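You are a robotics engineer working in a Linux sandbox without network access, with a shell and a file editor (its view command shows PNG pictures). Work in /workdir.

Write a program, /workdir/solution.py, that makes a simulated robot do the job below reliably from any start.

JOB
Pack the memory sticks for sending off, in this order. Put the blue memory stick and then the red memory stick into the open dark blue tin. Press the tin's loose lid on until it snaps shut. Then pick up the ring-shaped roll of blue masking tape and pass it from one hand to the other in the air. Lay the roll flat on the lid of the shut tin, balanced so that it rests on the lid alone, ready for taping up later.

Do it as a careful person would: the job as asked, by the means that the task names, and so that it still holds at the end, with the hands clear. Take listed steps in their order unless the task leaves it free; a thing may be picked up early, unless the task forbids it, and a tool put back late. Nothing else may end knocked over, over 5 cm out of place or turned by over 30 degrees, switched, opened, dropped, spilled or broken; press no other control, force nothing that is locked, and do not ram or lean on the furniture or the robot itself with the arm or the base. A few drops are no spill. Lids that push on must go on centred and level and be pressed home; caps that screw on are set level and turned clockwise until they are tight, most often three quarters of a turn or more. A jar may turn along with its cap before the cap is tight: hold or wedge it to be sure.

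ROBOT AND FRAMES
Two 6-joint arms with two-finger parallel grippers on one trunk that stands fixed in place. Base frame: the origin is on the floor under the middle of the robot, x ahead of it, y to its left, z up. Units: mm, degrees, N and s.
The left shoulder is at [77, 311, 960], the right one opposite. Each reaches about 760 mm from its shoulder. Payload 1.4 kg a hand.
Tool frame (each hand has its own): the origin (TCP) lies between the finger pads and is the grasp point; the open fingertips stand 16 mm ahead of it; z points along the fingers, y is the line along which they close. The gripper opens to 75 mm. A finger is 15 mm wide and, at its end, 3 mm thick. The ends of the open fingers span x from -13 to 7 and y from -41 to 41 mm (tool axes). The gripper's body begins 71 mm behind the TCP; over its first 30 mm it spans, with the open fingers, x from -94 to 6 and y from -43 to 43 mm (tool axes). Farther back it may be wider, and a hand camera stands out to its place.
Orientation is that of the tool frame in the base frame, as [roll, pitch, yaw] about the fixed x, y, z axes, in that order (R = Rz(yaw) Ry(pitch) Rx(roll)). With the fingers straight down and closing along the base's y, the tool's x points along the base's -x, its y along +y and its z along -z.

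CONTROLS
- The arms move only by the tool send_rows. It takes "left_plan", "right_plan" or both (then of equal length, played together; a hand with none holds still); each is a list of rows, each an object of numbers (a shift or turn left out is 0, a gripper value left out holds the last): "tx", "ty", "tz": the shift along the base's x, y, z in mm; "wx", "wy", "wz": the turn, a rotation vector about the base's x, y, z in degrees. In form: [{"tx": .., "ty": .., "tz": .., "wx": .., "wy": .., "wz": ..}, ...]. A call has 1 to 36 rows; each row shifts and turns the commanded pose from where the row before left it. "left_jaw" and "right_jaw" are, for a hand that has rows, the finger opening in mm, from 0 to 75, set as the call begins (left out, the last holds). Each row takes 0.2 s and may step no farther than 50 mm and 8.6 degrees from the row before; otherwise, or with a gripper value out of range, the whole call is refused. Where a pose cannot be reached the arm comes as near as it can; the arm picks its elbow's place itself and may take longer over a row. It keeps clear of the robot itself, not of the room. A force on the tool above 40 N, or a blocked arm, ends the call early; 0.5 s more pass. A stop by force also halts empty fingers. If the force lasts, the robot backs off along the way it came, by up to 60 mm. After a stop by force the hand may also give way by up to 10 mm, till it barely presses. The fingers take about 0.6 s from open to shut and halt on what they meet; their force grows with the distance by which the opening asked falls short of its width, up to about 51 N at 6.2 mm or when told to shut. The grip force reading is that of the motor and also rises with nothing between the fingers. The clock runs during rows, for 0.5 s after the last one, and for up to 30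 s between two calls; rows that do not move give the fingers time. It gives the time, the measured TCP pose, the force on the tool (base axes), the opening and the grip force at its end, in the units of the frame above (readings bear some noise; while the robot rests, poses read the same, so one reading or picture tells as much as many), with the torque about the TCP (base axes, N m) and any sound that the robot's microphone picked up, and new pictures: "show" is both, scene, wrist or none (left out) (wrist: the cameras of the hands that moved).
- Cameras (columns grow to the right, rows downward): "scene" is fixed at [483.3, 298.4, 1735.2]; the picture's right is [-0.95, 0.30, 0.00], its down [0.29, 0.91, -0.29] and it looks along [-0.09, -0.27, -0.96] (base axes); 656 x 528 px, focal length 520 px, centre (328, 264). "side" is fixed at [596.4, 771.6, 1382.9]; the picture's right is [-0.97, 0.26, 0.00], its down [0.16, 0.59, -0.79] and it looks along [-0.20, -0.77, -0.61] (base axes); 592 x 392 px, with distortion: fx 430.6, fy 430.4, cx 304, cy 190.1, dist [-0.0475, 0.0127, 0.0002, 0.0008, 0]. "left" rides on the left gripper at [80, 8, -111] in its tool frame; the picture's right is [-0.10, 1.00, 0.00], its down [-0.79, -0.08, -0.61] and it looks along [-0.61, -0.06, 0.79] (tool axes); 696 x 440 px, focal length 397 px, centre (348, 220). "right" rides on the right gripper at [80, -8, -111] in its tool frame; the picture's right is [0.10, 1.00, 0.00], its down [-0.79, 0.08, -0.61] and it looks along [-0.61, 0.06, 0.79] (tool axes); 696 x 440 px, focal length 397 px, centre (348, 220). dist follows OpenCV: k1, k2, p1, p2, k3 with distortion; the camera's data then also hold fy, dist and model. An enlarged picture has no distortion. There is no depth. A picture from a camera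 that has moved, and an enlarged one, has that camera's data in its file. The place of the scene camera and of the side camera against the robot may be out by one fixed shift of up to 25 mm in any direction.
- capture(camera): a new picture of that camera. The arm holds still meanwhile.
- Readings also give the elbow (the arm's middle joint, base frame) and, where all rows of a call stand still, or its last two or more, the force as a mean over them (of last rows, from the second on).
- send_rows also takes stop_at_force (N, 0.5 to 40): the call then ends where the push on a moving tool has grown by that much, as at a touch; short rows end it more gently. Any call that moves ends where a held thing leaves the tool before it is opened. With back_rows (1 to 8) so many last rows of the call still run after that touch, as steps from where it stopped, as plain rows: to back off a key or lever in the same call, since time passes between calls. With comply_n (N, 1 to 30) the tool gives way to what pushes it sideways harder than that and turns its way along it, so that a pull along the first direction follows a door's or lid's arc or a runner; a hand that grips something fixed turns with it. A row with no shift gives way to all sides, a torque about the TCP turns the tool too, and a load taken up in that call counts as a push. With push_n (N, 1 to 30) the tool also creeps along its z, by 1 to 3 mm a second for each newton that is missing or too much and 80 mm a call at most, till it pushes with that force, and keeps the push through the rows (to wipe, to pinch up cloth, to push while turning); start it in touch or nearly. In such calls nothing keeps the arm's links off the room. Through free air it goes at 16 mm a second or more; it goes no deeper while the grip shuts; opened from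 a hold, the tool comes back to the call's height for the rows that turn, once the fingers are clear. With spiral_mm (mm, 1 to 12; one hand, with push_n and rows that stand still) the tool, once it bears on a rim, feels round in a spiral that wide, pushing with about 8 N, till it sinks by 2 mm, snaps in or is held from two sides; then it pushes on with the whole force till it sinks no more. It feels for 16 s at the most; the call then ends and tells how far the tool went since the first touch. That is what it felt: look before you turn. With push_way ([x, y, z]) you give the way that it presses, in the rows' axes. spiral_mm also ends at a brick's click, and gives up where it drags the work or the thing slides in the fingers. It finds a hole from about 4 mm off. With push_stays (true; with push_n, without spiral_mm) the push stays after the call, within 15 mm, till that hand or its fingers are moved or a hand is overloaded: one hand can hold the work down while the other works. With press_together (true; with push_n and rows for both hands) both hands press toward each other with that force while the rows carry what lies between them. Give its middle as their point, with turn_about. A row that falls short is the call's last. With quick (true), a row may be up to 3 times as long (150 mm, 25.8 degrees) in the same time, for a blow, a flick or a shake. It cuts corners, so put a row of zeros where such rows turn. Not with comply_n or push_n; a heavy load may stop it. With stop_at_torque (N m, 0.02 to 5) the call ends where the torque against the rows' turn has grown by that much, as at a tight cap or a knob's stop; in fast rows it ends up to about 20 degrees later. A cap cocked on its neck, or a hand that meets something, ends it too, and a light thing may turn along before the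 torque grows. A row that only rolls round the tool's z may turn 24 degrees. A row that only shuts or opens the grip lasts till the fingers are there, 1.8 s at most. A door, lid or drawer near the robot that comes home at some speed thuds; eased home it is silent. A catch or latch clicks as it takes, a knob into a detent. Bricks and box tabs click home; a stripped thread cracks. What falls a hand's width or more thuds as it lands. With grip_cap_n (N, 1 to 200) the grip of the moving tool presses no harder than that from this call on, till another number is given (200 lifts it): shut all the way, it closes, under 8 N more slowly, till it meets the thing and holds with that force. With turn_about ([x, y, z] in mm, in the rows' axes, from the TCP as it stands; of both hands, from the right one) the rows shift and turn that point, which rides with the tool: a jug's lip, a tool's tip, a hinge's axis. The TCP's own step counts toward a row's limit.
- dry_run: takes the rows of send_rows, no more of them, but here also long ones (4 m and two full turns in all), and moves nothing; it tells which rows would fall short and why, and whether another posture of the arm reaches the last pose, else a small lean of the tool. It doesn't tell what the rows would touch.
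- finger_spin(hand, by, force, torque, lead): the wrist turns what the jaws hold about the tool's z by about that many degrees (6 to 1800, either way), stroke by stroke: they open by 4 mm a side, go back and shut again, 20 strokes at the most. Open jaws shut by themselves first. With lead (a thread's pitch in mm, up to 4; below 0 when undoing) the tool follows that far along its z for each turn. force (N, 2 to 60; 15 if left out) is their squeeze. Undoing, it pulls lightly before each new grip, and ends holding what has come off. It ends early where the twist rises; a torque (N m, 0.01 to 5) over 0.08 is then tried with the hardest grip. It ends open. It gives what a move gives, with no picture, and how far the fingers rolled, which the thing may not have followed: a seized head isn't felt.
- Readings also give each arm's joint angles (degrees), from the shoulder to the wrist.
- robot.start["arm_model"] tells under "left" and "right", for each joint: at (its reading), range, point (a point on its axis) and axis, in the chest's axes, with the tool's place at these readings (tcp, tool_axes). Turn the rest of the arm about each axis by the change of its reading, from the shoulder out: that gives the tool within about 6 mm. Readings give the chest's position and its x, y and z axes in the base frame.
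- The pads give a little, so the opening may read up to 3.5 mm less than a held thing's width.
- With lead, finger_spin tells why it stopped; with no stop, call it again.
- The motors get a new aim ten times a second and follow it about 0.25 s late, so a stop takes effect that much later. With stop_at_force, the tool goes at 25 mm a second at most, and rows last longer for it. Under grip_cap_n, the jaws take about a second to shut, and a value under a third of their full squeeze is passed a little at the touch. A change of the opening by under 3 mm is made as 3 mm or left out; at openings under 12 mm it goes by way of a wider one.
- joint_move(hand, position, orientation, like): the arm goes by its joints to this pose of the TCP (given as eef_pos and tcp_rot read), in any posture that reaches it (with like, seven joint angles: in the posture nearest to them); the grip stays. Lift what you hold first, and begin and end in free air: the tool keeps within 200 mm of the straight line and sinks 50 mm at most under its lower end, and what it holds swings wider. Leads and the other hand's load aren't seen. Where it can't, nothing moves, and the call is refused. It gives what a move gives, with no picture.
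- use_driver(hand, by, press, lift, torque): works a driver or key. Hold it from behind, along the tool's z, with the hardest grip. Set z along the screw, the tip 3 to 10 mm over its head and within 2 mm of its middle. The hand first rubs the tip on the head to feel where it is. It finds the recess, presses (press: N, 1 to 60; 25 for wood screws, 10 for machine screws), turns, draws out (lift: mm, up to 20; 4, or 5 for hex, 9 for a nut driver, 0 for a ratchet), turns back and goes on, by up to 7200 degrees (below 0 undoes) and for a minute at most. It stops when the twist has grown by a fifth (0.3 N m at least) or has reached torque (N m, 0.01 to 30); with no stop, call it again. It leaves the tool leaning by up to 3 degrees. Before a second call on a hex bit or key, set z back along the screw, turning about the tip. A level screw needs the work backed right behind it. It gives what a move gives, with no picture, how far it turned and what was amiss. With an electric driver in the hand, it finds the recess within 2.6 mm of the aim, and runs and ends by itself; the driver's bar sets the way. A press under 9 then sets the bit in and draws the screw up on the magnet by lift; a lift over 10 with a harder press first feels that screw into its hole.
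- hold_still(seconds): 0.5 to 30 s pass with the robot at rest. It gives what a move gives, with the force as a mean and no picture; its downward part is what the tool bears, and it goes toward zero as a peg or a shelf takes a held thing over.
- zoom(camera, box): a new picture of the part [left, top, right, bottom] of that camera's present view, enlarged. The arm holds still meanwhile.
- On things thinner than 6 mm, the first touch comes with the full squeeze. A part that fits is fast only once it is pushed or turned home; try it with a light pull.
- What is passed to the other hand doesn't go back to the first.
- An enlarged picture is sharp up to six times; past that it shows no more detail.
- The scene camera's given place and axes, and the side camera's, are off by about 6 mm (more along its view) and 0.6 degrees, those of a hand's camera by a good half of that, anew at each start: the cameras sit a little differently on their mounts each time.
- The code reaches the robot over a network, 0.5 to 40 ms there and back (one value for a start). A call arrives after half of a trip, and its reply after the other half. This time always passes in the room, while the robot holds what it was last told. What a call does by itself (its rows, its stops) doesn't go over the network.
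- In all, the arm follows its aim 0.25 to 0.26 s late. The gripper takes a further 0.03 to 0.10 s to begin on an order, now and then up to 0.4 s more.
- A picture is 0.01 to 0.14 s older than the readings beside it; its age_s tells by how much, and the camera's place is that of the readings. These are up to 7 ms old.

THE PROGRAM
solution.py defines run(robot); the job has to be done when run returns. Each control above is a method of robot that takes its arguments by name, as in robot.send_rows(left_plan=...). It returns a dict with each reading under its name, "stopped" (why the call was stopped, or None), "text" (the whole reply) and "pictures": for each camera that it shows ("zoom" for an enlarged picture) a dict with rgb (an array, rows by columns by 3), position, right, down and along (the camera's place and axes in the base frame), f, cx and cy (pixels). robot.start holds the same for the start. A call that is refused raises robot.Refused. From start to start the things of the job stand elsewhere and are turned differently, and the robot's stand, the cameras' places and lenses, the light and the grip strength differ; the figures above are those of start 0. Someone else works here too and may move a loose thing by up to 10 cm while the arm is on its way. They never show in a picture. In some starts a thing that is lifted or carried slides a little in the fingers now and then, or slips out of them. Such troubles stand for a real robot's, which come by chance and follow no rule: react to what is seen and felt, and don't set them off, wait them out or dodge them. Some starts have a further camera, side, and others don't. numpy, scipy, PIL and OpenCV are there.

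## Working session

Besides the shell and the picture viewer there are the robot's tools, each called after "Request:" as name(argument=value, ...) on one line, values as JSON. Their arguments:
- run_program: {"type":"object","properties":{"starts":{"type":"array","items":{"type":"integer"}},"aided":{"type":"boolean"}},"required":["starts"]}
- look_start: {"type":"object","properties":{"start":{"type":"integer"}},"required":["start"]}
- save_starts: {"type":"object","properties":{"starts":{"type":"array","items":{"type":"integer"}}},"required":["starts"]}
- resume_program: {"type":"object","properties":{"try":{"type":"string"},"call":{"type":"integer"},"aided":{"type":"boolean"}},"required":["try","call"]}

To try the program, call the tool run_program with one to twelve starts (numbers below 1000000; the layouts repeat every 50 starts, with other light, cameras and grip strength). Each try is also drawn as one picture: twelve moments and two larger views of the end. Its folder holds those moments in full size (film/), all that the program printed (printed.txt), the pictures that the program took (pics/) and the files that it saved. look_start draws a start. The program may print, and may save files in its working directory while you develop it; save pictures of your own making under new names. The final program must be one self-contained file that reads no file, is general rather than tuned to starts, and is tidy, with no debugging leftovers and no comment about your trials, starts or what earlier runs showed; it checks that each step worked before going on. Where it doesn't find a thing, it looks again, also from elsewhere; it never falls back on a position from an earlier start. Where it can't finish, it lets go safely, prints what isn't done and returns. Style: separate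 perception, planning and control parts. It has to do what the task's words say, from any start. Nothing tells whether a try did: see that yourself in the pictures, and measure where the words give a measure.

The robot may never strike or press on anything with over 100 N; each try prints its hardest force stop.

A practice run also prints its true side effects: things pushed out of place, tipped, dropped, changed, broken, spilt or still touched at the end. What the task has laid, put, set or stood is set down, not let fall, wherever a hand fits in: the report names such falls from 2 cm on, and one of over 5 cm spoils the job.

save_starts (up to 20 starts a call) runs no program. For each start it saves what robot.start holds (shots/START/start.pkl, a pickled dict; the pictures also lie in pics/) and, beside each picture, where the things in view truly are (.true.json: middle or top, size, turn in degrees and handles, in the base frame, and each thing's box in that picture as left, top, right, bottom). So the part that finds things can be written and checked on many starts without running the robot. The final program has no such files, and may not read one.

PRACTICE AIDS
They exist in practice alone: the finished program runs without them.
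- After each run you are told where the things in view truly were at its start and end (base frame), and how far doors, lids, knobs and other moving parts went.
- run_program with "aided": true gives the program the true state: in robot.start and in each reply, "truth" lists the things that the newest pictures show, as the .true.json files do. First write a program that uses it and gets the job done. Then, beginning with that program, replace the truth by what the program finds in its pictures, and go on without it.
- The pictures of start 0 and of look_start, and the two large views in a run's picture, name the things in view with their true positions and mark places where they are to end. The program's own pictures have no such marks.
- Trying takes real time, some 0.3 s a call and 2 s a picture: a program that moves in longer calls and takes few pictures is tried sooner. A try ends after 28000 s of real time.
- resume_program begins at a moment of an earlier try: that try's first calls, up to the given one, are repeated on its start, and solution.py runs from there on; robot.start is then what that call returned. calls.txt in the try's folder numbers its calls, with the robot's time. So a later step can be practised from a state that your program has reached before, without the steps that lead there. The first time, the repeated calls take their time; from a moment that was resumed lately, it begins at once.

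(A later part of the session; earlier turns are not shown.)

Request:
run_program(starts=[62,68,75,79,100,153,165,168,162,113], aided=true)

```text
start 62: the program ran to its end; ended at 336 s after 205 calls; force stops 0; side effects: none; picture: runs/026_start62/film.png
truly, at the start (base frame, mm): memory stick middle [450.0, 148.0, 754.0], turned 0.0 degrees; tin middle [483.0, 41.0, 758.0], turned -75.0 degrees; memory stick middle [460.0, -212.0, 754.0], turned 0.0 degrees; masking tape middle [526.0, 321.0, 762.0], turned -48.0 degrees; tin lid middle [460.0, -130.0, 751.0], turned 0.0 degrees; memory card middle [620.0, 551.0, 772.0], turned -90.0 degrees; memory card middle [620.0, 517.0, 772.0], turned -90.0 degrees; memory card middle [620.0, 483.0, 772.0], turned -90.0 degrees; card rack middle [620.0, 500.0, 759.0], turned -90.0 degrees; memory card middle [620.0, 449.0, 772.0], turned -90.0 degrees; recorder power switch middle [652.0, 372.0, 792.0], slid to 0.0 (shut 0.0, open 8.0); drive rack middle [630.0, 730.0, 764.0], turned 0.0 degrees; field recorder record key middle [650.0, 328.0, 790.0], slid to -0.0 (shut 0.0, open 2.0); patch lead plug middle [635.0, 50.0, 756.0], turned -112.0 degrees
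truly, at the end (base frame, mm): memory stick middle [478.0, 38.0, 758.0], turned 15.0 degrees; tin middle [488.0, 41.0, 758.0], turned -75.0 degrees; memory stick middle [499.0, 48.0, 758.0], turned 16.0 degrees; masking tape middle [486.0, 40.0, 783.0], turned -12.0 degrees; tin lid middle [488.0, 41.0, 769.0], turned 106.0 degrees; memory card middle [620.0, 483.0, 772.0], turned -90.0 degrees; memory card middle [620.0, 449.0, 772.0], turned -90.0 degrees; memory card middle [620.0, 517.0, 772.0], turned -90.0 degrees; card rack middle [620.0, 500.0, 759.0], turned -90.0 degrees; memory card middle [620.0, 551.0, 772.0], turned -90.0 degrees
truly, parts that move: recorder power switch slides from 0 (shut) to 8 (open) mm: 0 at the start, 0 to 0 on the way, 0 at the end; field recorder record key slides from 0 (shut) to 2 (open) mm: -0 at the start, -0 to -0 on the way, -0 at the end; recorder level wheel turns from 0 (shut) to 270 (open) degrees: 135 at the start, 135 to 135 on the way, 135 at the end; field recorder stop key slides from 0 (shut) to 2 (open) mm: -0 at the start, -0 to -0 on the way, -0 at the end; top pedestal drawer slides from 0 (shut) to 455 (open) mm: 0 at the start, 0 to 0 on the way, 0 at the end; test key slides from 0 (shut) to 2 (open) mm: -0 at the start, -0 to -0 on the way, -0 at the end; tester switch turns from -12 (shut) to 12 (open) degrees: -12 at the start, -12 to -12 on the way, -12 at the end
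Trouble: the lid cannot be put in its place as it is held.
END calls 205 clock 336.4 real 873

start 68: the program ran to its end; ended at 326 s after 191 calls; force stops 0; side effects: none; picture: runs/026_start68/film.png
truly, at the start (base frame, mm): memory stick middle [550.0, 148.0, 754.0], turned 0.0 degrees; tin middle [562.0, 57.0, 758.0], turned 162.0 degrees; memory stick middle [560.0, -212.0, 754.0], turned 0.0 degrees; masking tape middle [568.0, 340.0, 762.0], turned -105.0 degrees; tin lid middle [560.0, -130.0, 751.0], turned 0.0 degrees
truly, at the end (base frame, mm): memory stick middle [504.0, 45.0, 758.0], turned -108.0 degrees; tin middle [498.0, 33.0, 758.0], turned 162.0 degrees; memory stick middle [497.0, 20.0, 758.0], turned 73.0 degrees; masking tape middle [500.0, 31.0, 783.0], turned -112.0 degrees; tin lid middle [498.0, 33.0, 769.0], turned -19.0 degrees
truly, parts that move: recorder level wheel turns from 0 (shut) to 270 (open) degrees: 135 at the start, 135 to 135 on the way, 135 at the end; field recorder stop key slides from 0 (shut) to 2 (open) mm: -0 at the start, -0 to -0 on the way, -0 at the end; field recorder record key slides from 0 (shut) to 2 (open) mm: -0 at the start, -0 to -0 on the way, -0 at the end; recorder power switch slides from 0 (shut) to 8 (open) mm: 0 at the start, 0 to 0 on the way, 0 at the end; top pedestal drawer slides from 0 (shut) to 455 (open) mm: 0 at the start, 0 to 0 on the way, 0 at the end
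Trouble: the red stick is not under the hand.
END calls 191 clock 325.9 real 754

start 75: the program ran to its end; ended at 358 s after 225 calls; force stops 0; side effects: none; picture: runs/026_start75/film.png
truly, at the start (base frame, mm): memory stick middle [500.0, 98.0, 754.0], turned 0.0 degrees; tin middle [541.0, -39.0, 758.0], turned 116.0 degrees; memory stick middle [510.0, -262.0, 754.0], turned 0.0 degrees; masking tape middle [420.0, 268.0, 762.0], turned 66.0 degrees; tin lid middle [510.0, -180.0, 751.0], turned 0.0 degrees
truly, at the end (base frame, mm): memory stick middle [465.0, -26.0, 758.0], turned 25.0 degrees; tin middle [454.0, -36.0, 758.0], turned 115.0 degrees; memory stick middle [441.0, -45.0, 758.0], turned 24.0 degrees; masking tape middle [453.0, -39.0, 783.0], turned 81.0 degrees; tin lid middle [454.0, -36.0, 769.0], turned 115.0 degrees
truly, parts that move: recorder level wheel turns from 0 (shut) to 270 (open) degrees: 135 at the start, 135 to 135 on the way, 135 at the end; top pedestal drawer slides from 0 (shut) to 455 (open) mm: 0 at the start, 0 to 0 on the way, 0 at the end; field recorder stop key slides from 0 (shut) to 2 (open) mm: -0 at the start, -0 to -0 on the way, -0 at the end; field recorder record key slides from 0 (shut) to 2 (open) mm: -0 at the start, -0 to -0 on the way, -0 at the end; recorder power switch slides from 0 (shut) to 8 (open) mm: 0 at the start, 0 to 0 on the way, 0 at the end; test key slides from 0 (shut) to 2 (open) mm: -0 at the start, -0 to -0 on the way, -0 at the end; middle pedestal drawer slides from 0 (shut) to 455 (open) mm: 0 at the start, 0 to 0 on the way, 0 at the end
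END calls 225 clock 358.0 real 858

start 79: the program ran to its end; ended at 220 s after 124 calls; force stops 0; side effects: none; picture: runs/026_start79/film.png
truly, at the start (base frame, mm): memory stick middle [450.0, 148.0, 754.0], turned 0.0 degrees; tin middle [398.0, -65.0, 758.0], turned -176.0 degrees; memory stick middle [460.0, -212.0, 754.0], turned 0.0 degrees; masking tape middle [348.0, 156.0, 762.0], turned -100.0 degrees; tin lid middle [460.0, -130.0, 751.0], turned 0.0 degrees; memory card middle [620.0, 449.0, 772.0], turned -90.0 degrees; memory card middle [620.0, 483.0, 772.0], turned -90.0 degrees; memory card middle [620.0, 517.0, 772.0], turned -90.0 degrees; card rack middle [620.0, 500.0, 759.0], turned -90.0 degrees; memory card middle [620.0, 551.0, 772.0], turned -90.0 degrees; patch lead plug middle [635.0, 50.0, 756.0], turned -112.0 degrees; recorder power switch middle [652.0, 372.0, 792.0], slid to 0.0 (shut 0.0, open 8.0); field recorder record key middle [650.0, 328.0, 790.0], slid to -0.0 (shut 0.0, open 2.0); microfibre cloth middle [736.0, -234.0, 753.0], its own corners [[566.0, -400.0, 753.0], [890.0, -402.0, 753.0], [898.0, -79.0, 754.0], [575.0, -77.0, 753.0]], 100% lying open; field recorder stop key middle [650.0, 296.0, 790.0], slid to -0.0 (shut 0.0, open 2.0)
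truly, at the end (base frame, mm): memory stick middle [398.0, -53.0, 758.0], turned -86.0 degrees; tin middle [399.0, -67.0, 758.0], turned -176.0 degrees; memory stick middle [399.0, -83.0, 758.0], turned 93.0 degrees; masking tape middle [397.0, -59.0, 783.0], turned -119.0 degrees; tin lid middle [399.0, -67.0, 769.0], turned 4.0 degrees; memory card middle [620.0, 483.0, 772.0], turned -90.0 degrees; memory card middle [620.0, 449.0, 772.0], turned -90.0 degrees; memory card middle [620.0, 517.0, 772.0], turned -90.0 degrees; card rack middle [620.0, 500.0, 759.0], turned -90.0 degrees; memory card middle [620.0, 551.0, 772.0], turned -90.0 degrees
truly, parts that move: recorder power switch slides from 0 (shut) to 8 (open) mm: 0 at the start, 0 to 0 on the way, 0 at the end; field recorder record key slides from 0 (shut) to 2 (open) mm: -0 at the start, -0 to -0 on the way, -0 at the end; field recorder stop key slides from 0 (shut) to 2 (open) mm: -0 at the start, -0 to -0 on the way, -0 at the end; top pedestal drawer slides from 0 (shut) to 455 (open) mm: 0 at the start, 0 to 0 on the way, 0 at the end; recorder level wheel turns from 0 (shut) to 270 (open) degrees: 135 at the start, 135 to 135 on the way, 135 at the end; test key slides from 0 (shut) to 2 (open) mm: -0 at the start, -0 to -0 on the way, -0 at the end
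END calls 124 clock 219.9 real 520

start 100: the program ran to its end; ended at 242 s after 141 calls; force stops 0; side effects: none; picture: runs/026_start100/film.png
truly, at the start (base frame, mm): memory stick middle [500.0, 98.0, 754.0], turned 0.0 degrees; tin middle [466.0, -1.0, 758.0], turned 84.0 degrees; memory stick middle [510.0, -262.0, 754.0], turned 0.0 degrees; masking tape middle [566.0, 278.0, 762.0], turned -128.0 degrees; tin lid middle [510.0, -180.0, 751.0], turned 0.0 degrees
truly, at the end (base frame, mm): memory stick middle [479.0, -3.0, 758.0], turned -7.0 degrees; tin middle [468.0, 1.0, 758.0], turned 82.0 degrees; memory stick middle [455.0, -1.0, 758.0], turned -7.0 degrees; masking tape middle [466.0, 1.0, 783.0], turned -137.0 degrees; tin lid middle [468.0, 1.0, 769.0], turned 83.0 degrees
truly, parts that move: recorder level wheel turns from 0 (shut) to 270 (open) degrees: 135 at the start, 135 to 135 on the way, 135 at the end; field recorder stop key slides from 0 (shut) to 2 (open) mm: -0 at the start, -0 to -0 on the way, -0 at the end; top pedestal drawer slides from 0 (shut) to 455 (open) mm: 0 at the start, 0 to 0 on the way, 0 at the end; field recorder record key slides from 0 (shut) to 2 (open) mm: -0 at the start, -0 to -0 on the way, -0 at the end; recorder power switch slides from 0 (shut) to 8 (open) mm: 0 at the start, 0 to 0 on the way, 0 at the end; test key slides from 0 (shut) to 2 (open) mm: -0 at the start, -0 to -0 on the way, -0 at the end; copy station switch turns from -12 (shut) to 12 (open) degrees: -12 at the start, -12 to -12 on the way, -12 at the end
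Trouble: the blue stick is not under the hand.
END calls 141 clock 241.6 real 590

start 153: the program ran to its end; ended at 207 s after 120 calls; force stops 0; side effects: none; picture: runs/026_start153/film.png
truly, at the start (base frame, mm): memory stick middle [500.0, 148.0, 754.0], turned 0.0 degrees; tin middle [503.0, -34.0, 758.0], turned 48.0 degrees; memory stick middle [510.0, -212.0, 754.0], turned 0.0 degrees; masking tape middle [440.0, 331.0, 762.0], turned 178.0 degrees; tin lid middle [510.0, -130.0, 751.0], turned 0.0 degrees; patch lead plug middle [685.0, 160.0, 756.0], turned 112.0 degrees; patch lead plug middle [685.0, 50.0, 756.0], turned -112.0 degrees; field recorder stop key middle [700.0, 296.0, 790.0], slid to -0.0 (shut 0.0, open 2.0); field recorder record key middle [700.0, 328.0, 790.0], slid to -0.0 (shut 0.0, open 2.0); recorder level wheel middle [720.0, 266.0, 771.0], turned to 135.0 degrees (shut 0.0, open 270.0); patch lead middle [724.0, 107.0, 753.0]; recorder power switch middle [702.0, 372.0, 792.0], slid to 0.0 (shut 0.0, open 8.0)
truly, at the end (base frame, mm): memory stick middle [495.0, -26.0, 758.0], turned -42.0 degrees; tin middle [503.0, -34.0, 758.0], turned 48.0 degrees; memory stick middle [513.0, -41.0, 758.0], turned -42.0 degrees; masking tape middle [501.0, -38.0, 783.0], turned -153.0 degrees; tin lid middle [503.0, -34.0, 769.0], turned 48.0 degrees
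truly, parts that move: field recorder stop key slides from 0 (shut) to 2 (open) mm: -0 at the start, -0 to -0 on the way, -0 at the end; field recorder record key slides from 0 (shut) to 2 (open) mm: -0 at the start, -0 to -0 on the way, -0 at the end; recorder level wheel turns from 0 (shut) to 270 (open) degrees: 135 at the start, 135 to 135 on the way, 135 at the end; recorder power switch slides from 0 (shut) to 8 (open) mm: 0 at the start, 0 to 0 on the way, 0 at the end; top pedestal drawer slides from 0 (shut) to 455 (open) mm: 0 at the start, 0 to 0 on the way, 0 at the end; test key slides from 0 (shut) to 2 (open) mm: -0 at the start, -0 to -0 on the way, -0 at the end
END calls 120 clock 207.3 real 481

start 165: the program ran to its end; ended at 240 s after 153 calls; force stops 0; side effects: none; picture: runs/026_start165/film.png
truly, at the start (base frame, mm): memory stick middle [500.0, 98.0, 754.0], turned 0.0 degrees; tin middle [471.0, 3.0, 758.0], turned 88.0 degrees; memory stick middle [510.0, -262.0, 754.0], turned 0.0 degrees; masking tape middle [468.0, 253.0, 762.0], turned 156.0 degrees; tin lid middle [510.0, -180.0, 751.0], turned 0.0 degrees; patch lead plug middle [685.0, 0.0, 756.0], turned -112.0 degrees
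truly, at the end (base frame, mm): memory stick middle [462.0, 9.0, 758.0], turned -2.0 degrees; tin middle [475.0, 7.0, 758.0], turned 89.0 degrees; memory stick middle [483.0, 2.0, 758.0], turned -2.0 degrees; masking tape middle [479.0, 14.0, 783.0], turned -170.0 degrees; tin lid middle [475.0, 7.0, 769.0], turned 88.0 degrees
truly, parts that move: field recorder stop key slides from 0 (shut) to 2 (open) mm: -0 at the start, -0 to -0 on the way, -0 at the end; recorder level wheel turns from 0 (shut) to 270 (open) degrees: 135 at the start, 135 to 135 on the way, 135 at the end; field recorder record key slides from 0 (shut) to 2 (open) mm: -0 at the start, -0 to -0 on the way, -0 at the end; recorder power switch slides from 0 (shut) to 8 (open) mm: 0 at the start, 0 to 0 on the way, 0 at the end; top pedestal drawer slides from 0 (shut) to 455 (open) mm: 0 at the start, 0 to 0 on the way, 0 at the end; test key slides from 0 (shut) to 2 (open) mm: -0 at the start, -0 to -0 on the way, -0 at the end; copy station switch turns from -12 (shut) to 12 (open) degrees: -12 at the start, -12 to -12 on the way, -12 at the end
END calls 153 clock 239.8 real 610

start 168: the program ran to its end; ended at 350 s after 209 calls; force stops 0; side effects: none; picture: runs/026_start168/film.png
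truly, at the start (base frame, mm): memory stick middle [550.0, 148.0, 754.0], turned 0.0 degrees; tin middle [562.0, 57.0, 758.0], turned 162.0 degrees; memory stick middle [560.0, -212.0, 754.0], turned 0.0 degrees; masking tape middle [568.0, 340.0, 762.0], turned -105.0 degrees; tin lid middle [560.0, -130.0, 751.0], turned 0.0 degrees; patch lead plug middle [735.0, 160.0, 756.0], turned 112.0 degrees; patch lead plug middle [735.0, 50.0, 756.0], turned -112.0 degrees; field recorder stop key middle [750.0, 296.0, 790.0], slid to -0.0 (shut 0.0, open 2.0)
truly, at the end (base frame, mm): memory stick middle [485.0, 51.0, 758.0], turned -105.0 degrees; tin middle [482.0, 37.0, 758.0], turned 162.0 degrees; memory stick middle [482.0, 27.0, 758.0], turned 72.0 degrees; masking tape middle [484.0, 33.0, 783.0], turned -93.0 degrees; tin lid middle [482.0, 37.0, 769.0], turned -18.0 degrees
truly, parts that move: field recorder stop key slides from 0 (shut) to 2 (open) mm: -0 at the start, -0 to -0 on the way, -0 at the end; recorder level wheel turns from 0 (shut) to 270 (open) degrees: 135 at the start, 135 to 135 on the way, 135 at the end; field recorder record key slides from 0 (shut) to 2 (open) mm: -0 at the start, -0 to -0 on the way, -0 at the end; recorder power switch slides from 0 (shut) to 8 (open) mm: 0 at the start, 0 to 0 on the way, 0 at the end; top pedestal drawer slides from 0 (shut) to 455 (open) mm: 0 at the start, 0 to 0 on the way, 0 at the end; test key slides from 0 (shut) to 2 (open) mm: -0 at the start, -0 to -0 on the way, -0 at the end
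Trouble: the blue stick is not under the hand.
END calls 209 clock 349.9 real 860

start 162: the program ran to its end; ended at 253 s after 144 calls; force stops 0; side effects: none; picture: runs/026_start162/film.png
truly, at the start (base frame, mm): memory stick middle [450.0, 148.0, 754.0], turned 0.0 degrees; tin middle [483.0, 41.0, 758.0], turned -75.0 degrees; memory stick middle [460.0, -212.0, 754.0], turned 0.0 degrees; masking tape middle [526.0, 321.0, 762.0], turned -48.0 degrees; tin lid middle [460.0, -130.0, 751.0], turned 0.0 degrees; patch lead plug middle [635.0, 160.0, 756.0], turned 112.0 degrees; field recorder stop key middle [650.0, 296.0, 790.0], slid to -0.0 (shut 0.0, open 2.0); patch lead plug middle [635.0, 50.0, 756.0], turned -112.0 degrees; field recorder record key middle [650.0, 328.0, 790.0], slid to -0.0 (shut 0.0, open 2.0); recorder level wheel middle [670.0, 266.0, 771.0], turned to 135.0 degrees (shut 0.0, open 270.0); recorder power switch middle [652.0, 372.0, 792.0], slid to 0.0 (shut 0.0, open 8.0); patch lead middle [674.0, 107.0, 753.0]; memory card middle [620.0, 449.0, 772.0], turned -90.0 degrees; field recorder middle [718.0, 330.0, 769.0], turned -90.0 degrees; memory card middle [620.0, 483.0, 772.0], turned -90.0 degrees
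truly, at the end (base frame, mm): memory stick middle [476.0, 33.0, 758.0], turned 15.0 degrees; tin middle [486.0, 36.0, 758.0], turned -75.0 degrees; memory stick middle [501.0, 38.0, 758.0], turned 16.0 degrees; masking tape middle [485.0, 35.0, 783.0], turned -12.0 degrees; tin lid middle [486.0, 36.0, 769.0], turned 106.0 degrees; memory card middle [620.0, 449.0, 772.0], turned -90.0 degrees; memory card middle [620.0, 483.0, 772.0], turned -90.0 degrees; memory card middle [620.0, 517.0, 772.0], turned -90.0 degrees; card rack middle [620.0, 500.0, 759.0], turned -90.0 degrees; memory card middle [620.0, 551.0, 772.0], turned -90.0 degrees
truly, parts that move: field recorder stop key slides from 0 (shut) to 2 (open) mm: -0 at the start, -0 to -0 on the way, -0 at the end; field recorder record key slides from 0 (shut) to 2 (open) mm: -0 at the start, -0 to -0 on the way, -0 at the end; recorder level wheel turns from 0 (shut) to 270 (open) degrees: 135 at the start, 135 to 135 on the way, 135 at the end; recorder power switch slides from 0 (shut) to 8 (open) mm: 0 at the start, 0 to 0 on the way, 0 at the end; top pedestal drawer slides from 0 (shut) to 455 (open) mm: 0 at the start, 0 to 0 on the way, 0 at the end; test key slides from 0 (shut) to 2 (open) mm: -0 at the start, -0 to -0 on the way, -0 at the end; tester switch turns from -12 (shut) to 12 (open) degrees: -12 at the start, -12 to -12 on the way, -12 at the end
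END calls 144 clock 253.4 real 587

start 113: the program ran to its end; ended at 250 s after 154 calls; force stops 0; side effects: none; picture: runs/026_start113/film.png
truly, at the start (base frame, mm): memory stick middle [500.0, 48.0, 754.0], turned 0.0 degrees; tin middle [524.0, -139.0, 758.0], turned 2.0 degrees; memory stick middle [510.0, -312.0, 754.0], turned 0.0 degrees; masking tape middle [530.0, 243.0, 762.0], turned -77.0 degrees; tin lid middle [510.0, -230.0, 751.0], turned 0.0 degrees; memory card middle [670.0, 417.0, 772.0], turned -90.0 degrees; memory card middle [670.0, 451.0, 772.0], turned -90.0 degrees; memory card middle [670.0, 383.0, 772.0], turned -90.0 degrees; memory card middle [670.0, 349.0, 772.0], turned -90.0 degrees; card rack middle [670.0, 400.0, 759.0], turned -90.0 degrees; solid state drive middle [644.0, 630.0, 808.0], turned -90.0 degrees
truly, at the end (base frame, mm): memory stick middle [524.0, -155.0, 758.0], turned 91.0 degrees; tin middle [526.0, -139.0, 758.0], turned 2.0 degrees; memory stick middle [522.0, -131.0, 758.0], turned 92.0 degrees; masking tape middle [525.0, -142.0, 783.0], turned -69.0 degrees; tin lid middle [526.0, -139.0, 769.0], turned 2.0 degrees
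truly, parts that move: top pedestal drawer slides from 0 (shut) to 455 (open) mm: 0 at the start, 0 to 0 on the way, 0 at the end; recorder level wheel turns from 0 (shut) to 270 (open) degrees: 135 at the start, 135 to 135 on the way, 135 at the end; field recorder stop key slides from 0 (shut) to 2 (open) mm: -0 at the start, -0 to -0 on the way, -0 at the end; field recorder record key slides from 0 (shut) to 2 (open) mm: -0 at the start, -0 to -0 on the way, -0 at the end; recorder power switch slides from 0 (shut) to 8 (open) mm: 0 at the start, 0 to 0 on the way, 0 at the end; test key slides from 0 (shut) to 2 (open) mm: -0 at the start, -0 to -0 on the way, -0 at the end; middle pedestal drawer slides from 0 (shut) to 455 (open) mm: 0 at the start, 0 to 0 on the way, 0 at the end
Trouble: the blue stick is not under the hand.
END calls 154 clock 250.0 real 599
```

```bash
cd /workdir; ls; wc -l src/*; cat bd.sh bf.sh o.sh; ls runs | tail -15
```

```text
bd.sh
bf.sh
bx.sh
camfits.pkl
camfits2.pkl
exp
lg.py
o.sh
pics
rp.py
runs
shots
solution.py
src
src_bak4
src_bak5
src_bak6
start0
sub.py
summ.py
t1.py
t10.py
t11.py
t12.py
t13.py
t14.py
t15.py
t16.py
t17.py
t18.py
t19.py
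t2.py
t20.py
t21.py
t22.py
t23.py
t24.py
t25.py
t26.py
t27.py
t28.py
t29.py
t3.py
t30.py
t31.py
t32.py
t33.py
t34.py
t35.py
t36.py
t37.py
t38.py
t39.py
t4.py
t40.py
t41.py
t42.py
t43.py
t44.py
t45.py
t5.py
t6.py
t7.py
t8.py
t9.py
tau.py
tau2.py
tr.py
trail.py
  182 src/p0_head.py
  243 src/p1_shapes.py
  106 src/p2_find.py
  245 src/p3_world.py
  217 src/p4_eyes.py
  351 src/p5_plan.py
   91 src/p6_arm.py
  370 src/p7_job.py
 1805 total
#!/bin/bash
# dev build: job + logging (+ optional exp file);  bf.sh = final build
cd /workdir; cat src/p[0-7]*.py exp/dev2.py ${1:+exp/$1.py} > solution.py; python3 -c "import solution"
#!/bin/bash
cd /workdir; cat src/p[0-7]*.py > solution.py; python3 -c "import solution"
#!/bin/bash
# o.sh run pattern before after : context of a pattern in the dev log
grep -v "fingers NO" runs/$1/out.txt | sed -E 's/( [01]\.[0-9]{2}\/[0-9]+){3}(( [01]\.[0-9]{2}\/[0-9]+)+)/&/; s/([01]\.[0-9]{2})\/[0-9]+ ([01]\.)/\1 \2/g; s/([01]\.[0-9]{2})\/[0-9]+ ([01]\.)/\1 \2/g; s/  +/ /g' | cut -c1-170 | grep -B${3:-8} -A${4:-0} -E "${2:-Trouble}"
025_start162
025_start165
025_start68
025_start75
025_start79
026_start100
026_start113
026_start153
026_start162
026_start165
026_start168
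026_start62
026_start68
026_start75
026_start79
```

```bash
cd /workdir; cat src/p7_job.py
```

```text
# ======================================================================================
# Control: handling things
# ======================================================================================

class Worker:
    """Looks at, picks, places, presses and passes things, and checks each move."""

    OVERSHOOT = 3.0         # by which a hand aims below what it is to touch

    def __init__(self, robot):
        self.world = World(robot.start)
        self.eyes = Eyes(robot, self.world)
        self.planner = Planner(self.world)
        self.arms = {hand: Arm(robot, self.world, hand) for hand in HANDS}
        self.holding = None         # the transfer under way and where its thing was taken from
        self.least_lean = 10        # of the taker's hand away from the giver's

    def park(self, *hands):
        for hand in hands:
            goal = self.planner.parked(hand)
            if length(difference(goal, self.arms[hand].tool)[:3]) > 40:
                self.arms[hand].move(goal, pace=45)

    def take_turn(self, hand):
        self.park(*[other for other in HANDS if other != hand])
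        return self.arms[hand]

    def overviews(self):
        """Views of the desk, the handiest first."""
        self.park(*HANDS)
        for camera in self.world.fixed_cameras:
            yield self.eyes.view(camera)
        for hand in HANDS:
            for viewpoint in self.planner.sweep(hand):
                self.take_turn(hand).move(viewpoint)
                yield self.eyes.view(hand)

    def look(self, arm):
        """Takes a picture with a hand's camera and measures the hand's load or its fingers."""
        view, load = self.eyes.view(arm.hand), self.world.load(arm.hand)
        if load:
            view.measure(load, 15)
        else:
            view.measure_fingers()
        return view

    def confirm(self, view, name):
        """Measures a thing, which may have been moved; fails if it isn't anywhere near."""
        if not view.measure(name, 120):
            self.world.forget(name)
            raise StepFailed(f"the {name} is not where it was")
        return view

    def inspect(self, hand, name):
        arm = self.take_turn(hand)
        arm.move(self.planner.viewpoint(hand, name), opening=OPEN)
        return self.confirm(self.look(arm), name)

    def hover(self, arm, tool, opening):
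        """Brings a hand just over a pose, and gives its offset from there.

        It always comes by the same way, so that the play in its joints stays the same.
        """
        planner, hand = self.planner, arm.hand
        aside = planner.run_up(hand, tool)
        offset = aside + (0, 0, planner.hover_height(hand, tool, opening))
        arm.move(planner.over(hand, shifted(tool, 2 * aside)), opening=None if self.world.load(hand) else opening)
        arm.move(planner.within_reach(hand, shifted(tool, offset)), pace=12)
        return offset

    def come_down(self, arm, goal, name, opening, blind=False):
        """Lowers a hand to goal(), which follows from a last look at a thing from close by.

        Unless it may go blind, it stays up and returns False if the thing doesn't show.
        """
        for _ in range(3):
            offset = self.hover(arm, goal(), opening)
            view = self.look(arm)
            if name in SHAPES and not view.measure(name, 12) and not blind:
                return False
            miss = difference(shifted(goal(), offset), arm.tool)
            if length(miss[:2]) < 3.5 and length(miss[3:]) < 3:
                break
        arm.move(raised(goal(), -self.OVERSHOOT), pace=5)
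        if arm.tool[2, 3] > goal()[2, 3] + 5:
            raise StepFailed(f"the {arm.hand} hand met something on its way down")
        return True

    def rise(self, arm):
        goal = self.planner.over(arm.hand, arm.tool)
        if goal[2, 3] > arm.tool[2, 3] + 5 and arm.tool[2, 3] < self.world.desk() + 150:
            arm.move(goal, pace=15)

    def draw_back(self, arm):
        """Takes an empty hand out of the roll and away from the other hand."""
        clear = arm.tool @ pose((0, 0, -60))
        for goal in (clear, shifted(clear, (0, 70 * SIDES[arm.hand], 0))):
            arm.move(self.planner.within_reach(arm.hand, goal), pace=15)
        self.park(arm.hand)

    def grasp(self, arm, name, grip):
        arm.set_jaw(0, grip_cap_n=grip.force)
        if not -4.5 < arm.opening - grip.width < 8:
            arm.set_jaw(grip.opening)
            raise StepFailed(f"the {arm.hand} hand did not get hold of the {name}")

    def pick(self, plan):
        world, arm, name, grip = self.world, self.arms[plan.hand], plan.name, plan.grip
        origin = world.frame(name)
        if not self.come_down(arm, lambda: world.frame(name) @ grip.tool, name, grip.opening):
            raise StepFailed(f"the {name} is not under the hand")
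        self.grasp(arm, name, grip)
        held = inverse(arm.tool) @ world.frame(name)
        held[1, 3] = inverse(grip.tool)[1, 3]       # the fingers have centred it
        world.put(name, arm.tool @ held, arm.hand, LOOSE)
        self.holding = plan, origin
        self.rise(arm)
        self.look(arm)

    def aim(self, plan):
        """Looks past a held thing at its bearer, and gives the transfer to the best goal there."""
        world, planner, arm, name = self.world, self.planner, self.arms[plan.hand], plan.name
        arm.move(planner.beside(plan.hand, name, planner.end_of(plan)))
        view = self.confirm(self.look(arm), plan.bearer)
        for stick in STICKS:
            if name in STICKS and world.bearer(stick) == "tin":
                world.loosen(stick, NUDGED)
                view.measure(stick, 30)
        plan = planner.complete([planner.as_held(plan)], planner.layout(), plan.bearer, GOALS[name], planner.TIGHT)
        if plan is None:
            raise StepFailed(f"the {name} cannot be put in its place as it is held")
        return plan

    def lower(self, plan, blind=False):
        return self.come_down(self.arms[plan.hand], lambda: self.planner.end_of(plan), plan.bearer,
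                              release_opening(plan.name, plan.grip), blind)

    def bring(self, plan):
        """Lowers a held thing onto its bearer, and gives the transfer as it was done."""
        for last_try in (False, False, True):
            plan = plan if plan.bearer == "desk" else self.aim(plan)
            if self.lower(plan, blind=last_try or plan.name == "roll"):     # the roll hides its bearer
                break
        return plan

    def release(self, plan):
        world, arm = self.world, self.arms[plan.hand]
        landed, level = world.frame(plan.name), (world.frame(plan.bearer) @ plan.goal)[2, 3]
        arm.set_jaw(release_opening(plan.name, plan.grip))
        world.put(plan.name, flat_pose(*landed[:2, 3], level, yaw_of(landed)), plan.bearer,
                  LOOSE if plan.bearer == "shut tin" else NUDGED)
        self.rise(arm)

    def set_on(self, plan):
        """Sets the lid on the tin's rim. It hides the tin by then, so the last look is from just beside."""
        planner, arm = self.planner, self.arms[plan.hand]
        self.hover(arm, planner.just_beside(arm.hand, planner.end_of(plan)), plan.grip.opening)
        if not self.look(arm).measure("tin", 12):
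            self.aim(plan)
        self.come_down(arm, lambda: planner.end_of(plan), None, plan.grip.opening)

    def press(self, plan):
        """Sets the lid down till it lies as aimed, and presses harder and harder; tells if it was heard to snap."""
        world, arm = self.world, self.arms[plan.hand]
        for tolerance in (1.5, 1.8, 2.2):
            self.set_on(plan)
            self.eyes.view(arm.hand).measure("lid", 15)
            as_aimed = length((world.frame("lid") - world.frame("tin") @ plan.goal)[:2, 3]) < tolerance
            for force in (6, 12, 17, 21) if as_aimed else ():
                if "snap" in arm.sounds or not arm.push_down(force):
                    break
            arm.push_down(1)
            if "snap" in arm.sounds:
                return True
            world.loosen("tin", NUDGED)
            world.loosen("lid", SLIPPED / 3)
            self.rise(arm)
            if as_aimed:
                break
        return False

    def press_on(self, plan):
        """Presses the lid on, still holding it; where it won't snap, the aim is varied a little."""
        self.arms[plan.hand].sounds = ""
        for offset in ((0, 0), (0, 0), (2, 0), (-2, 0), (0, 2), (0, -2)):
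            plan = self.aim(plan)
            if self.press(replace(plan, goal=shifted(plan.goal, (*offset, 0)))):
                return plan
        raise StepFailed("the lid did not snap")

    def take_over(self, taker, plan, lean):
        """Closes the taker's fingers on the wall of the roll that the giver holds out."""
        def goal(way):
            return self.world.frame("roll") @ self.planner.taking(plan, lean) @ pose((0, 0, -way))

        for way in (55, 32, 32):
            taker.move(self.planner.within_reach(taker.hand, goal(way)), pace=25, opening=plan.then.grip.opening)
            if not self.look(taker).measure("roll", 30):
                raise StepFailed("the roll is not to be seen from the other hand")
        taker.move(goal(0), pace=7)
        self.grasp(taker, "roll", plan.then.grip)

    def hand_over(self, plan):
        """Passes the roll in the air, the same face up: the giver lets go only when the taker has hold of it."""
        world, planner = self.world, self.planner
        giver, taker = self.arms[plan.hand], self.arms[plan.then.hand]
        giving, lean = planner.meeting(plan, self.least_lean)
        giver.move(giving)
        self.look(giver)
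        waiting = world.frame("roll") @ planner.taking(plan, lean) @ pose((0, 0, -55))
        taker.move(planner.within_reach(taker.hand, shifted(waiting, (0, 60 * SIDES[taker.hand], 0))))
        try:
            self.take_over(taker, plan, lean)
        except StepFailed:
            self.least_lean = min(self.least_lean + 4, 20)
            self.draw_back(taker)
            raise
        giver.set_jaw(60)
        world.put("roll", taker.tool @ inverse(plan.then.grip.tool), taker.hand, 2 * LOOSE)
        self.holding, planner.taker = (plan.then, self.holding[1]), taker.hand
        self.draw_back(giver)
        self.look(taker)

    def put_down(self, arm):
        """Sets a hand's load on a free spot or, if that fails, on whatever is below it."""
        world, load = self.world, self.world.load(arm.hand)
        try:
            self.rise(arm)
            self.look(arm)
            self.release(self.bring(self.planner.set_aside(*self.holding)))
        except StepFailed:
            lowest = carry(arm.tool, bulk(world, arm.hand, arm.opening))[:, 2].min()
            arm.send(arm.path_to(raised(arm.tool, world.desk() - lowest), 8), stop_at_force=12)
            arm.set_jaw(OPEN)
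            world.forget(load)
            raise

    def free_hands(self):
        """After a failure: draws the empty hands back and sets down what is still held."""
        world = self.world
        for arm in self.arms.values():
            if world.load(arm.hand) and arm.opening < self.holding[0].grip.width - 8:
                world.forget(world.load(arm.hand))
            if world.load(arm.hand):
                self.put_down(arm)
            self.rise(arm)
            self.park(arm.hand)


# ======================================================================================
# The job
# ======================================================================================

class Job:
    """Takes the steps in their order, and takes a step anew from what is then seen if it fails."""

    STEPS = {"blue stick": "putting the blue memory stick into the tin",
             "red stick": "putting the red memory stick into the tin",
             "lid": "pressing the lid shut",
             "roll": "passing the roll over and laying it on the lid"}

    def __init__(self, robot):
        self.worker = Worker(robot)
        self.world, self.planner = self.worker.world, self.worker.planner
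        self.done = set()
        self.last_hand = None

    def to_do(self):
        self.done -= {name for name in self.done if self.world.bearer(name) == "desk"}
        return [name for name in self.STEPS if name not in self.done]

    def locate(self, needed):
        """Seeks whatever has been lost track of, from one view after another till the needed things are found."""
        world, eyes = self.world, self.worker.eyes
        names = ("shut tin", "roll") if "lid" in self.done else ("roll", "lid", "tin", *STICKS)
        for view in self.worker.overviews():
            for name in names:
                if name not in world.anchors:
                    bearer = BEARERS.get(name)
                    handled = self.last_hand and bearer in world.anchors
                    guesses = [(raised(world.frame(bearer), GOALS[name][0][2, 3]), bearer)] if handled else []
                    eyes.find(name, view, guesses)
            if all(name in world.anchors for name in needed):
                self.planner.is_free = eyes.free_desk(next(self.worker.overviews()))
                return
        raise StepFailed("not found: " + ", ".join(name for name in needed if name not in world.anchors))

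    def check(self, name):
        """Looks whether a thing lies in or on its bearer as it should; if not, it counts as lying about."""
        world, worker = self.world, self.worker
        view = worker.inspect(self.planner.nearest_hand(name), "tin" if name in STICKS else name)
        if name == "roll":
            view.measure("shut tin")
        elif name in STICKS and not view.measure(name, 30):
            world.forget(name)
            self.locate([name])
        frame = world.on_bearer(name)
        x, y, z = carry(frame, SHAPES[name].body).T
        inside = outside_by(x, y, 88, 53, 9.5).max() < 3 and z.max() < 17
        balanced = length(frame[:2, 3]) < 8 and tilt_of(frame) < 5
        if world.bearer(name) == "desk" or not (name in STICKS and inside or name == "roll" and balanced):
            world.put(name, world.frame(name), "desk", LOOSE)
            raise StepFailed(f"the {name} does not sit as it should")
        self.done.add(name)

    def carry_out(self, plan):
        world, worker = self.world, self.worker
        worker.pick(plan)
        if plan.then:
            worker.hand_over(plan)
            plan = plan.then
        self.last_hand = plan.hand
        if plan.name == "lid" and plan.bearer == "tin":
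            plan = worker.press_on(plan)
            self.done.add("lid")
            worker.release(plan)
            lid = world.frame("lid")
            world.forget("tin")
            world.put("shut tin", flat_pose(*lid[:2, 3], world.desk(), yaw_of(lid)), "desk", ROUGH)
        else:
            worker.release(worker.bring(plan))

    def advance(self):
        """Does what is due next."""
        world, worker, names = self.world, self.worker, self.to_do()
        needed = [names[0], BEARERS[names[0]]]
        if any(name not in world.anchors for name in needed):
            self.locate(needed)
        elif self.last_hand is None:
            self.last_hand = self.planner.nearest_hand("tin")
            worker.inspect(self.last_hand, "tin")
        elif world.bearer(names[0]) != "desk":
            self.check(names[0])
        else:
            plan = self.planner.next_transfer(names)
            if plan is None:
                world.forget(names[0])
                raise StepFailed(f"no way was found to move the {names[0]}")
            planned_at = world.frame(plan.name)
            worker.inspect(plan.hand, plan.name)
            if length(difference(world.frame(plan.name), planned_at)) < 12:
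                self.carry_out(plan)

    @staticmethod
    def attempt(action, *arguments):
        try:
            action(*arguments)
        except StepFailed as trouble:
            print(f"Trouble: {trouble}.")
            return False
        return True

    def run(self):
        failures = 0
        for _ in range(80):
            if not self.to_do() or failures > 10:
                break
            if not self.attempt(self.advance):
                failures += 1
                any(self.attempt(self.worker.free_hands) for _ in range(3))
        for hand in HANDS:
            self.attempt(self.worker.park, hand)
        for name in self.to_do():
            print(f"Not done: {self.STEPS[name]}.")


def run(robot):
    Job(robot).run()
```

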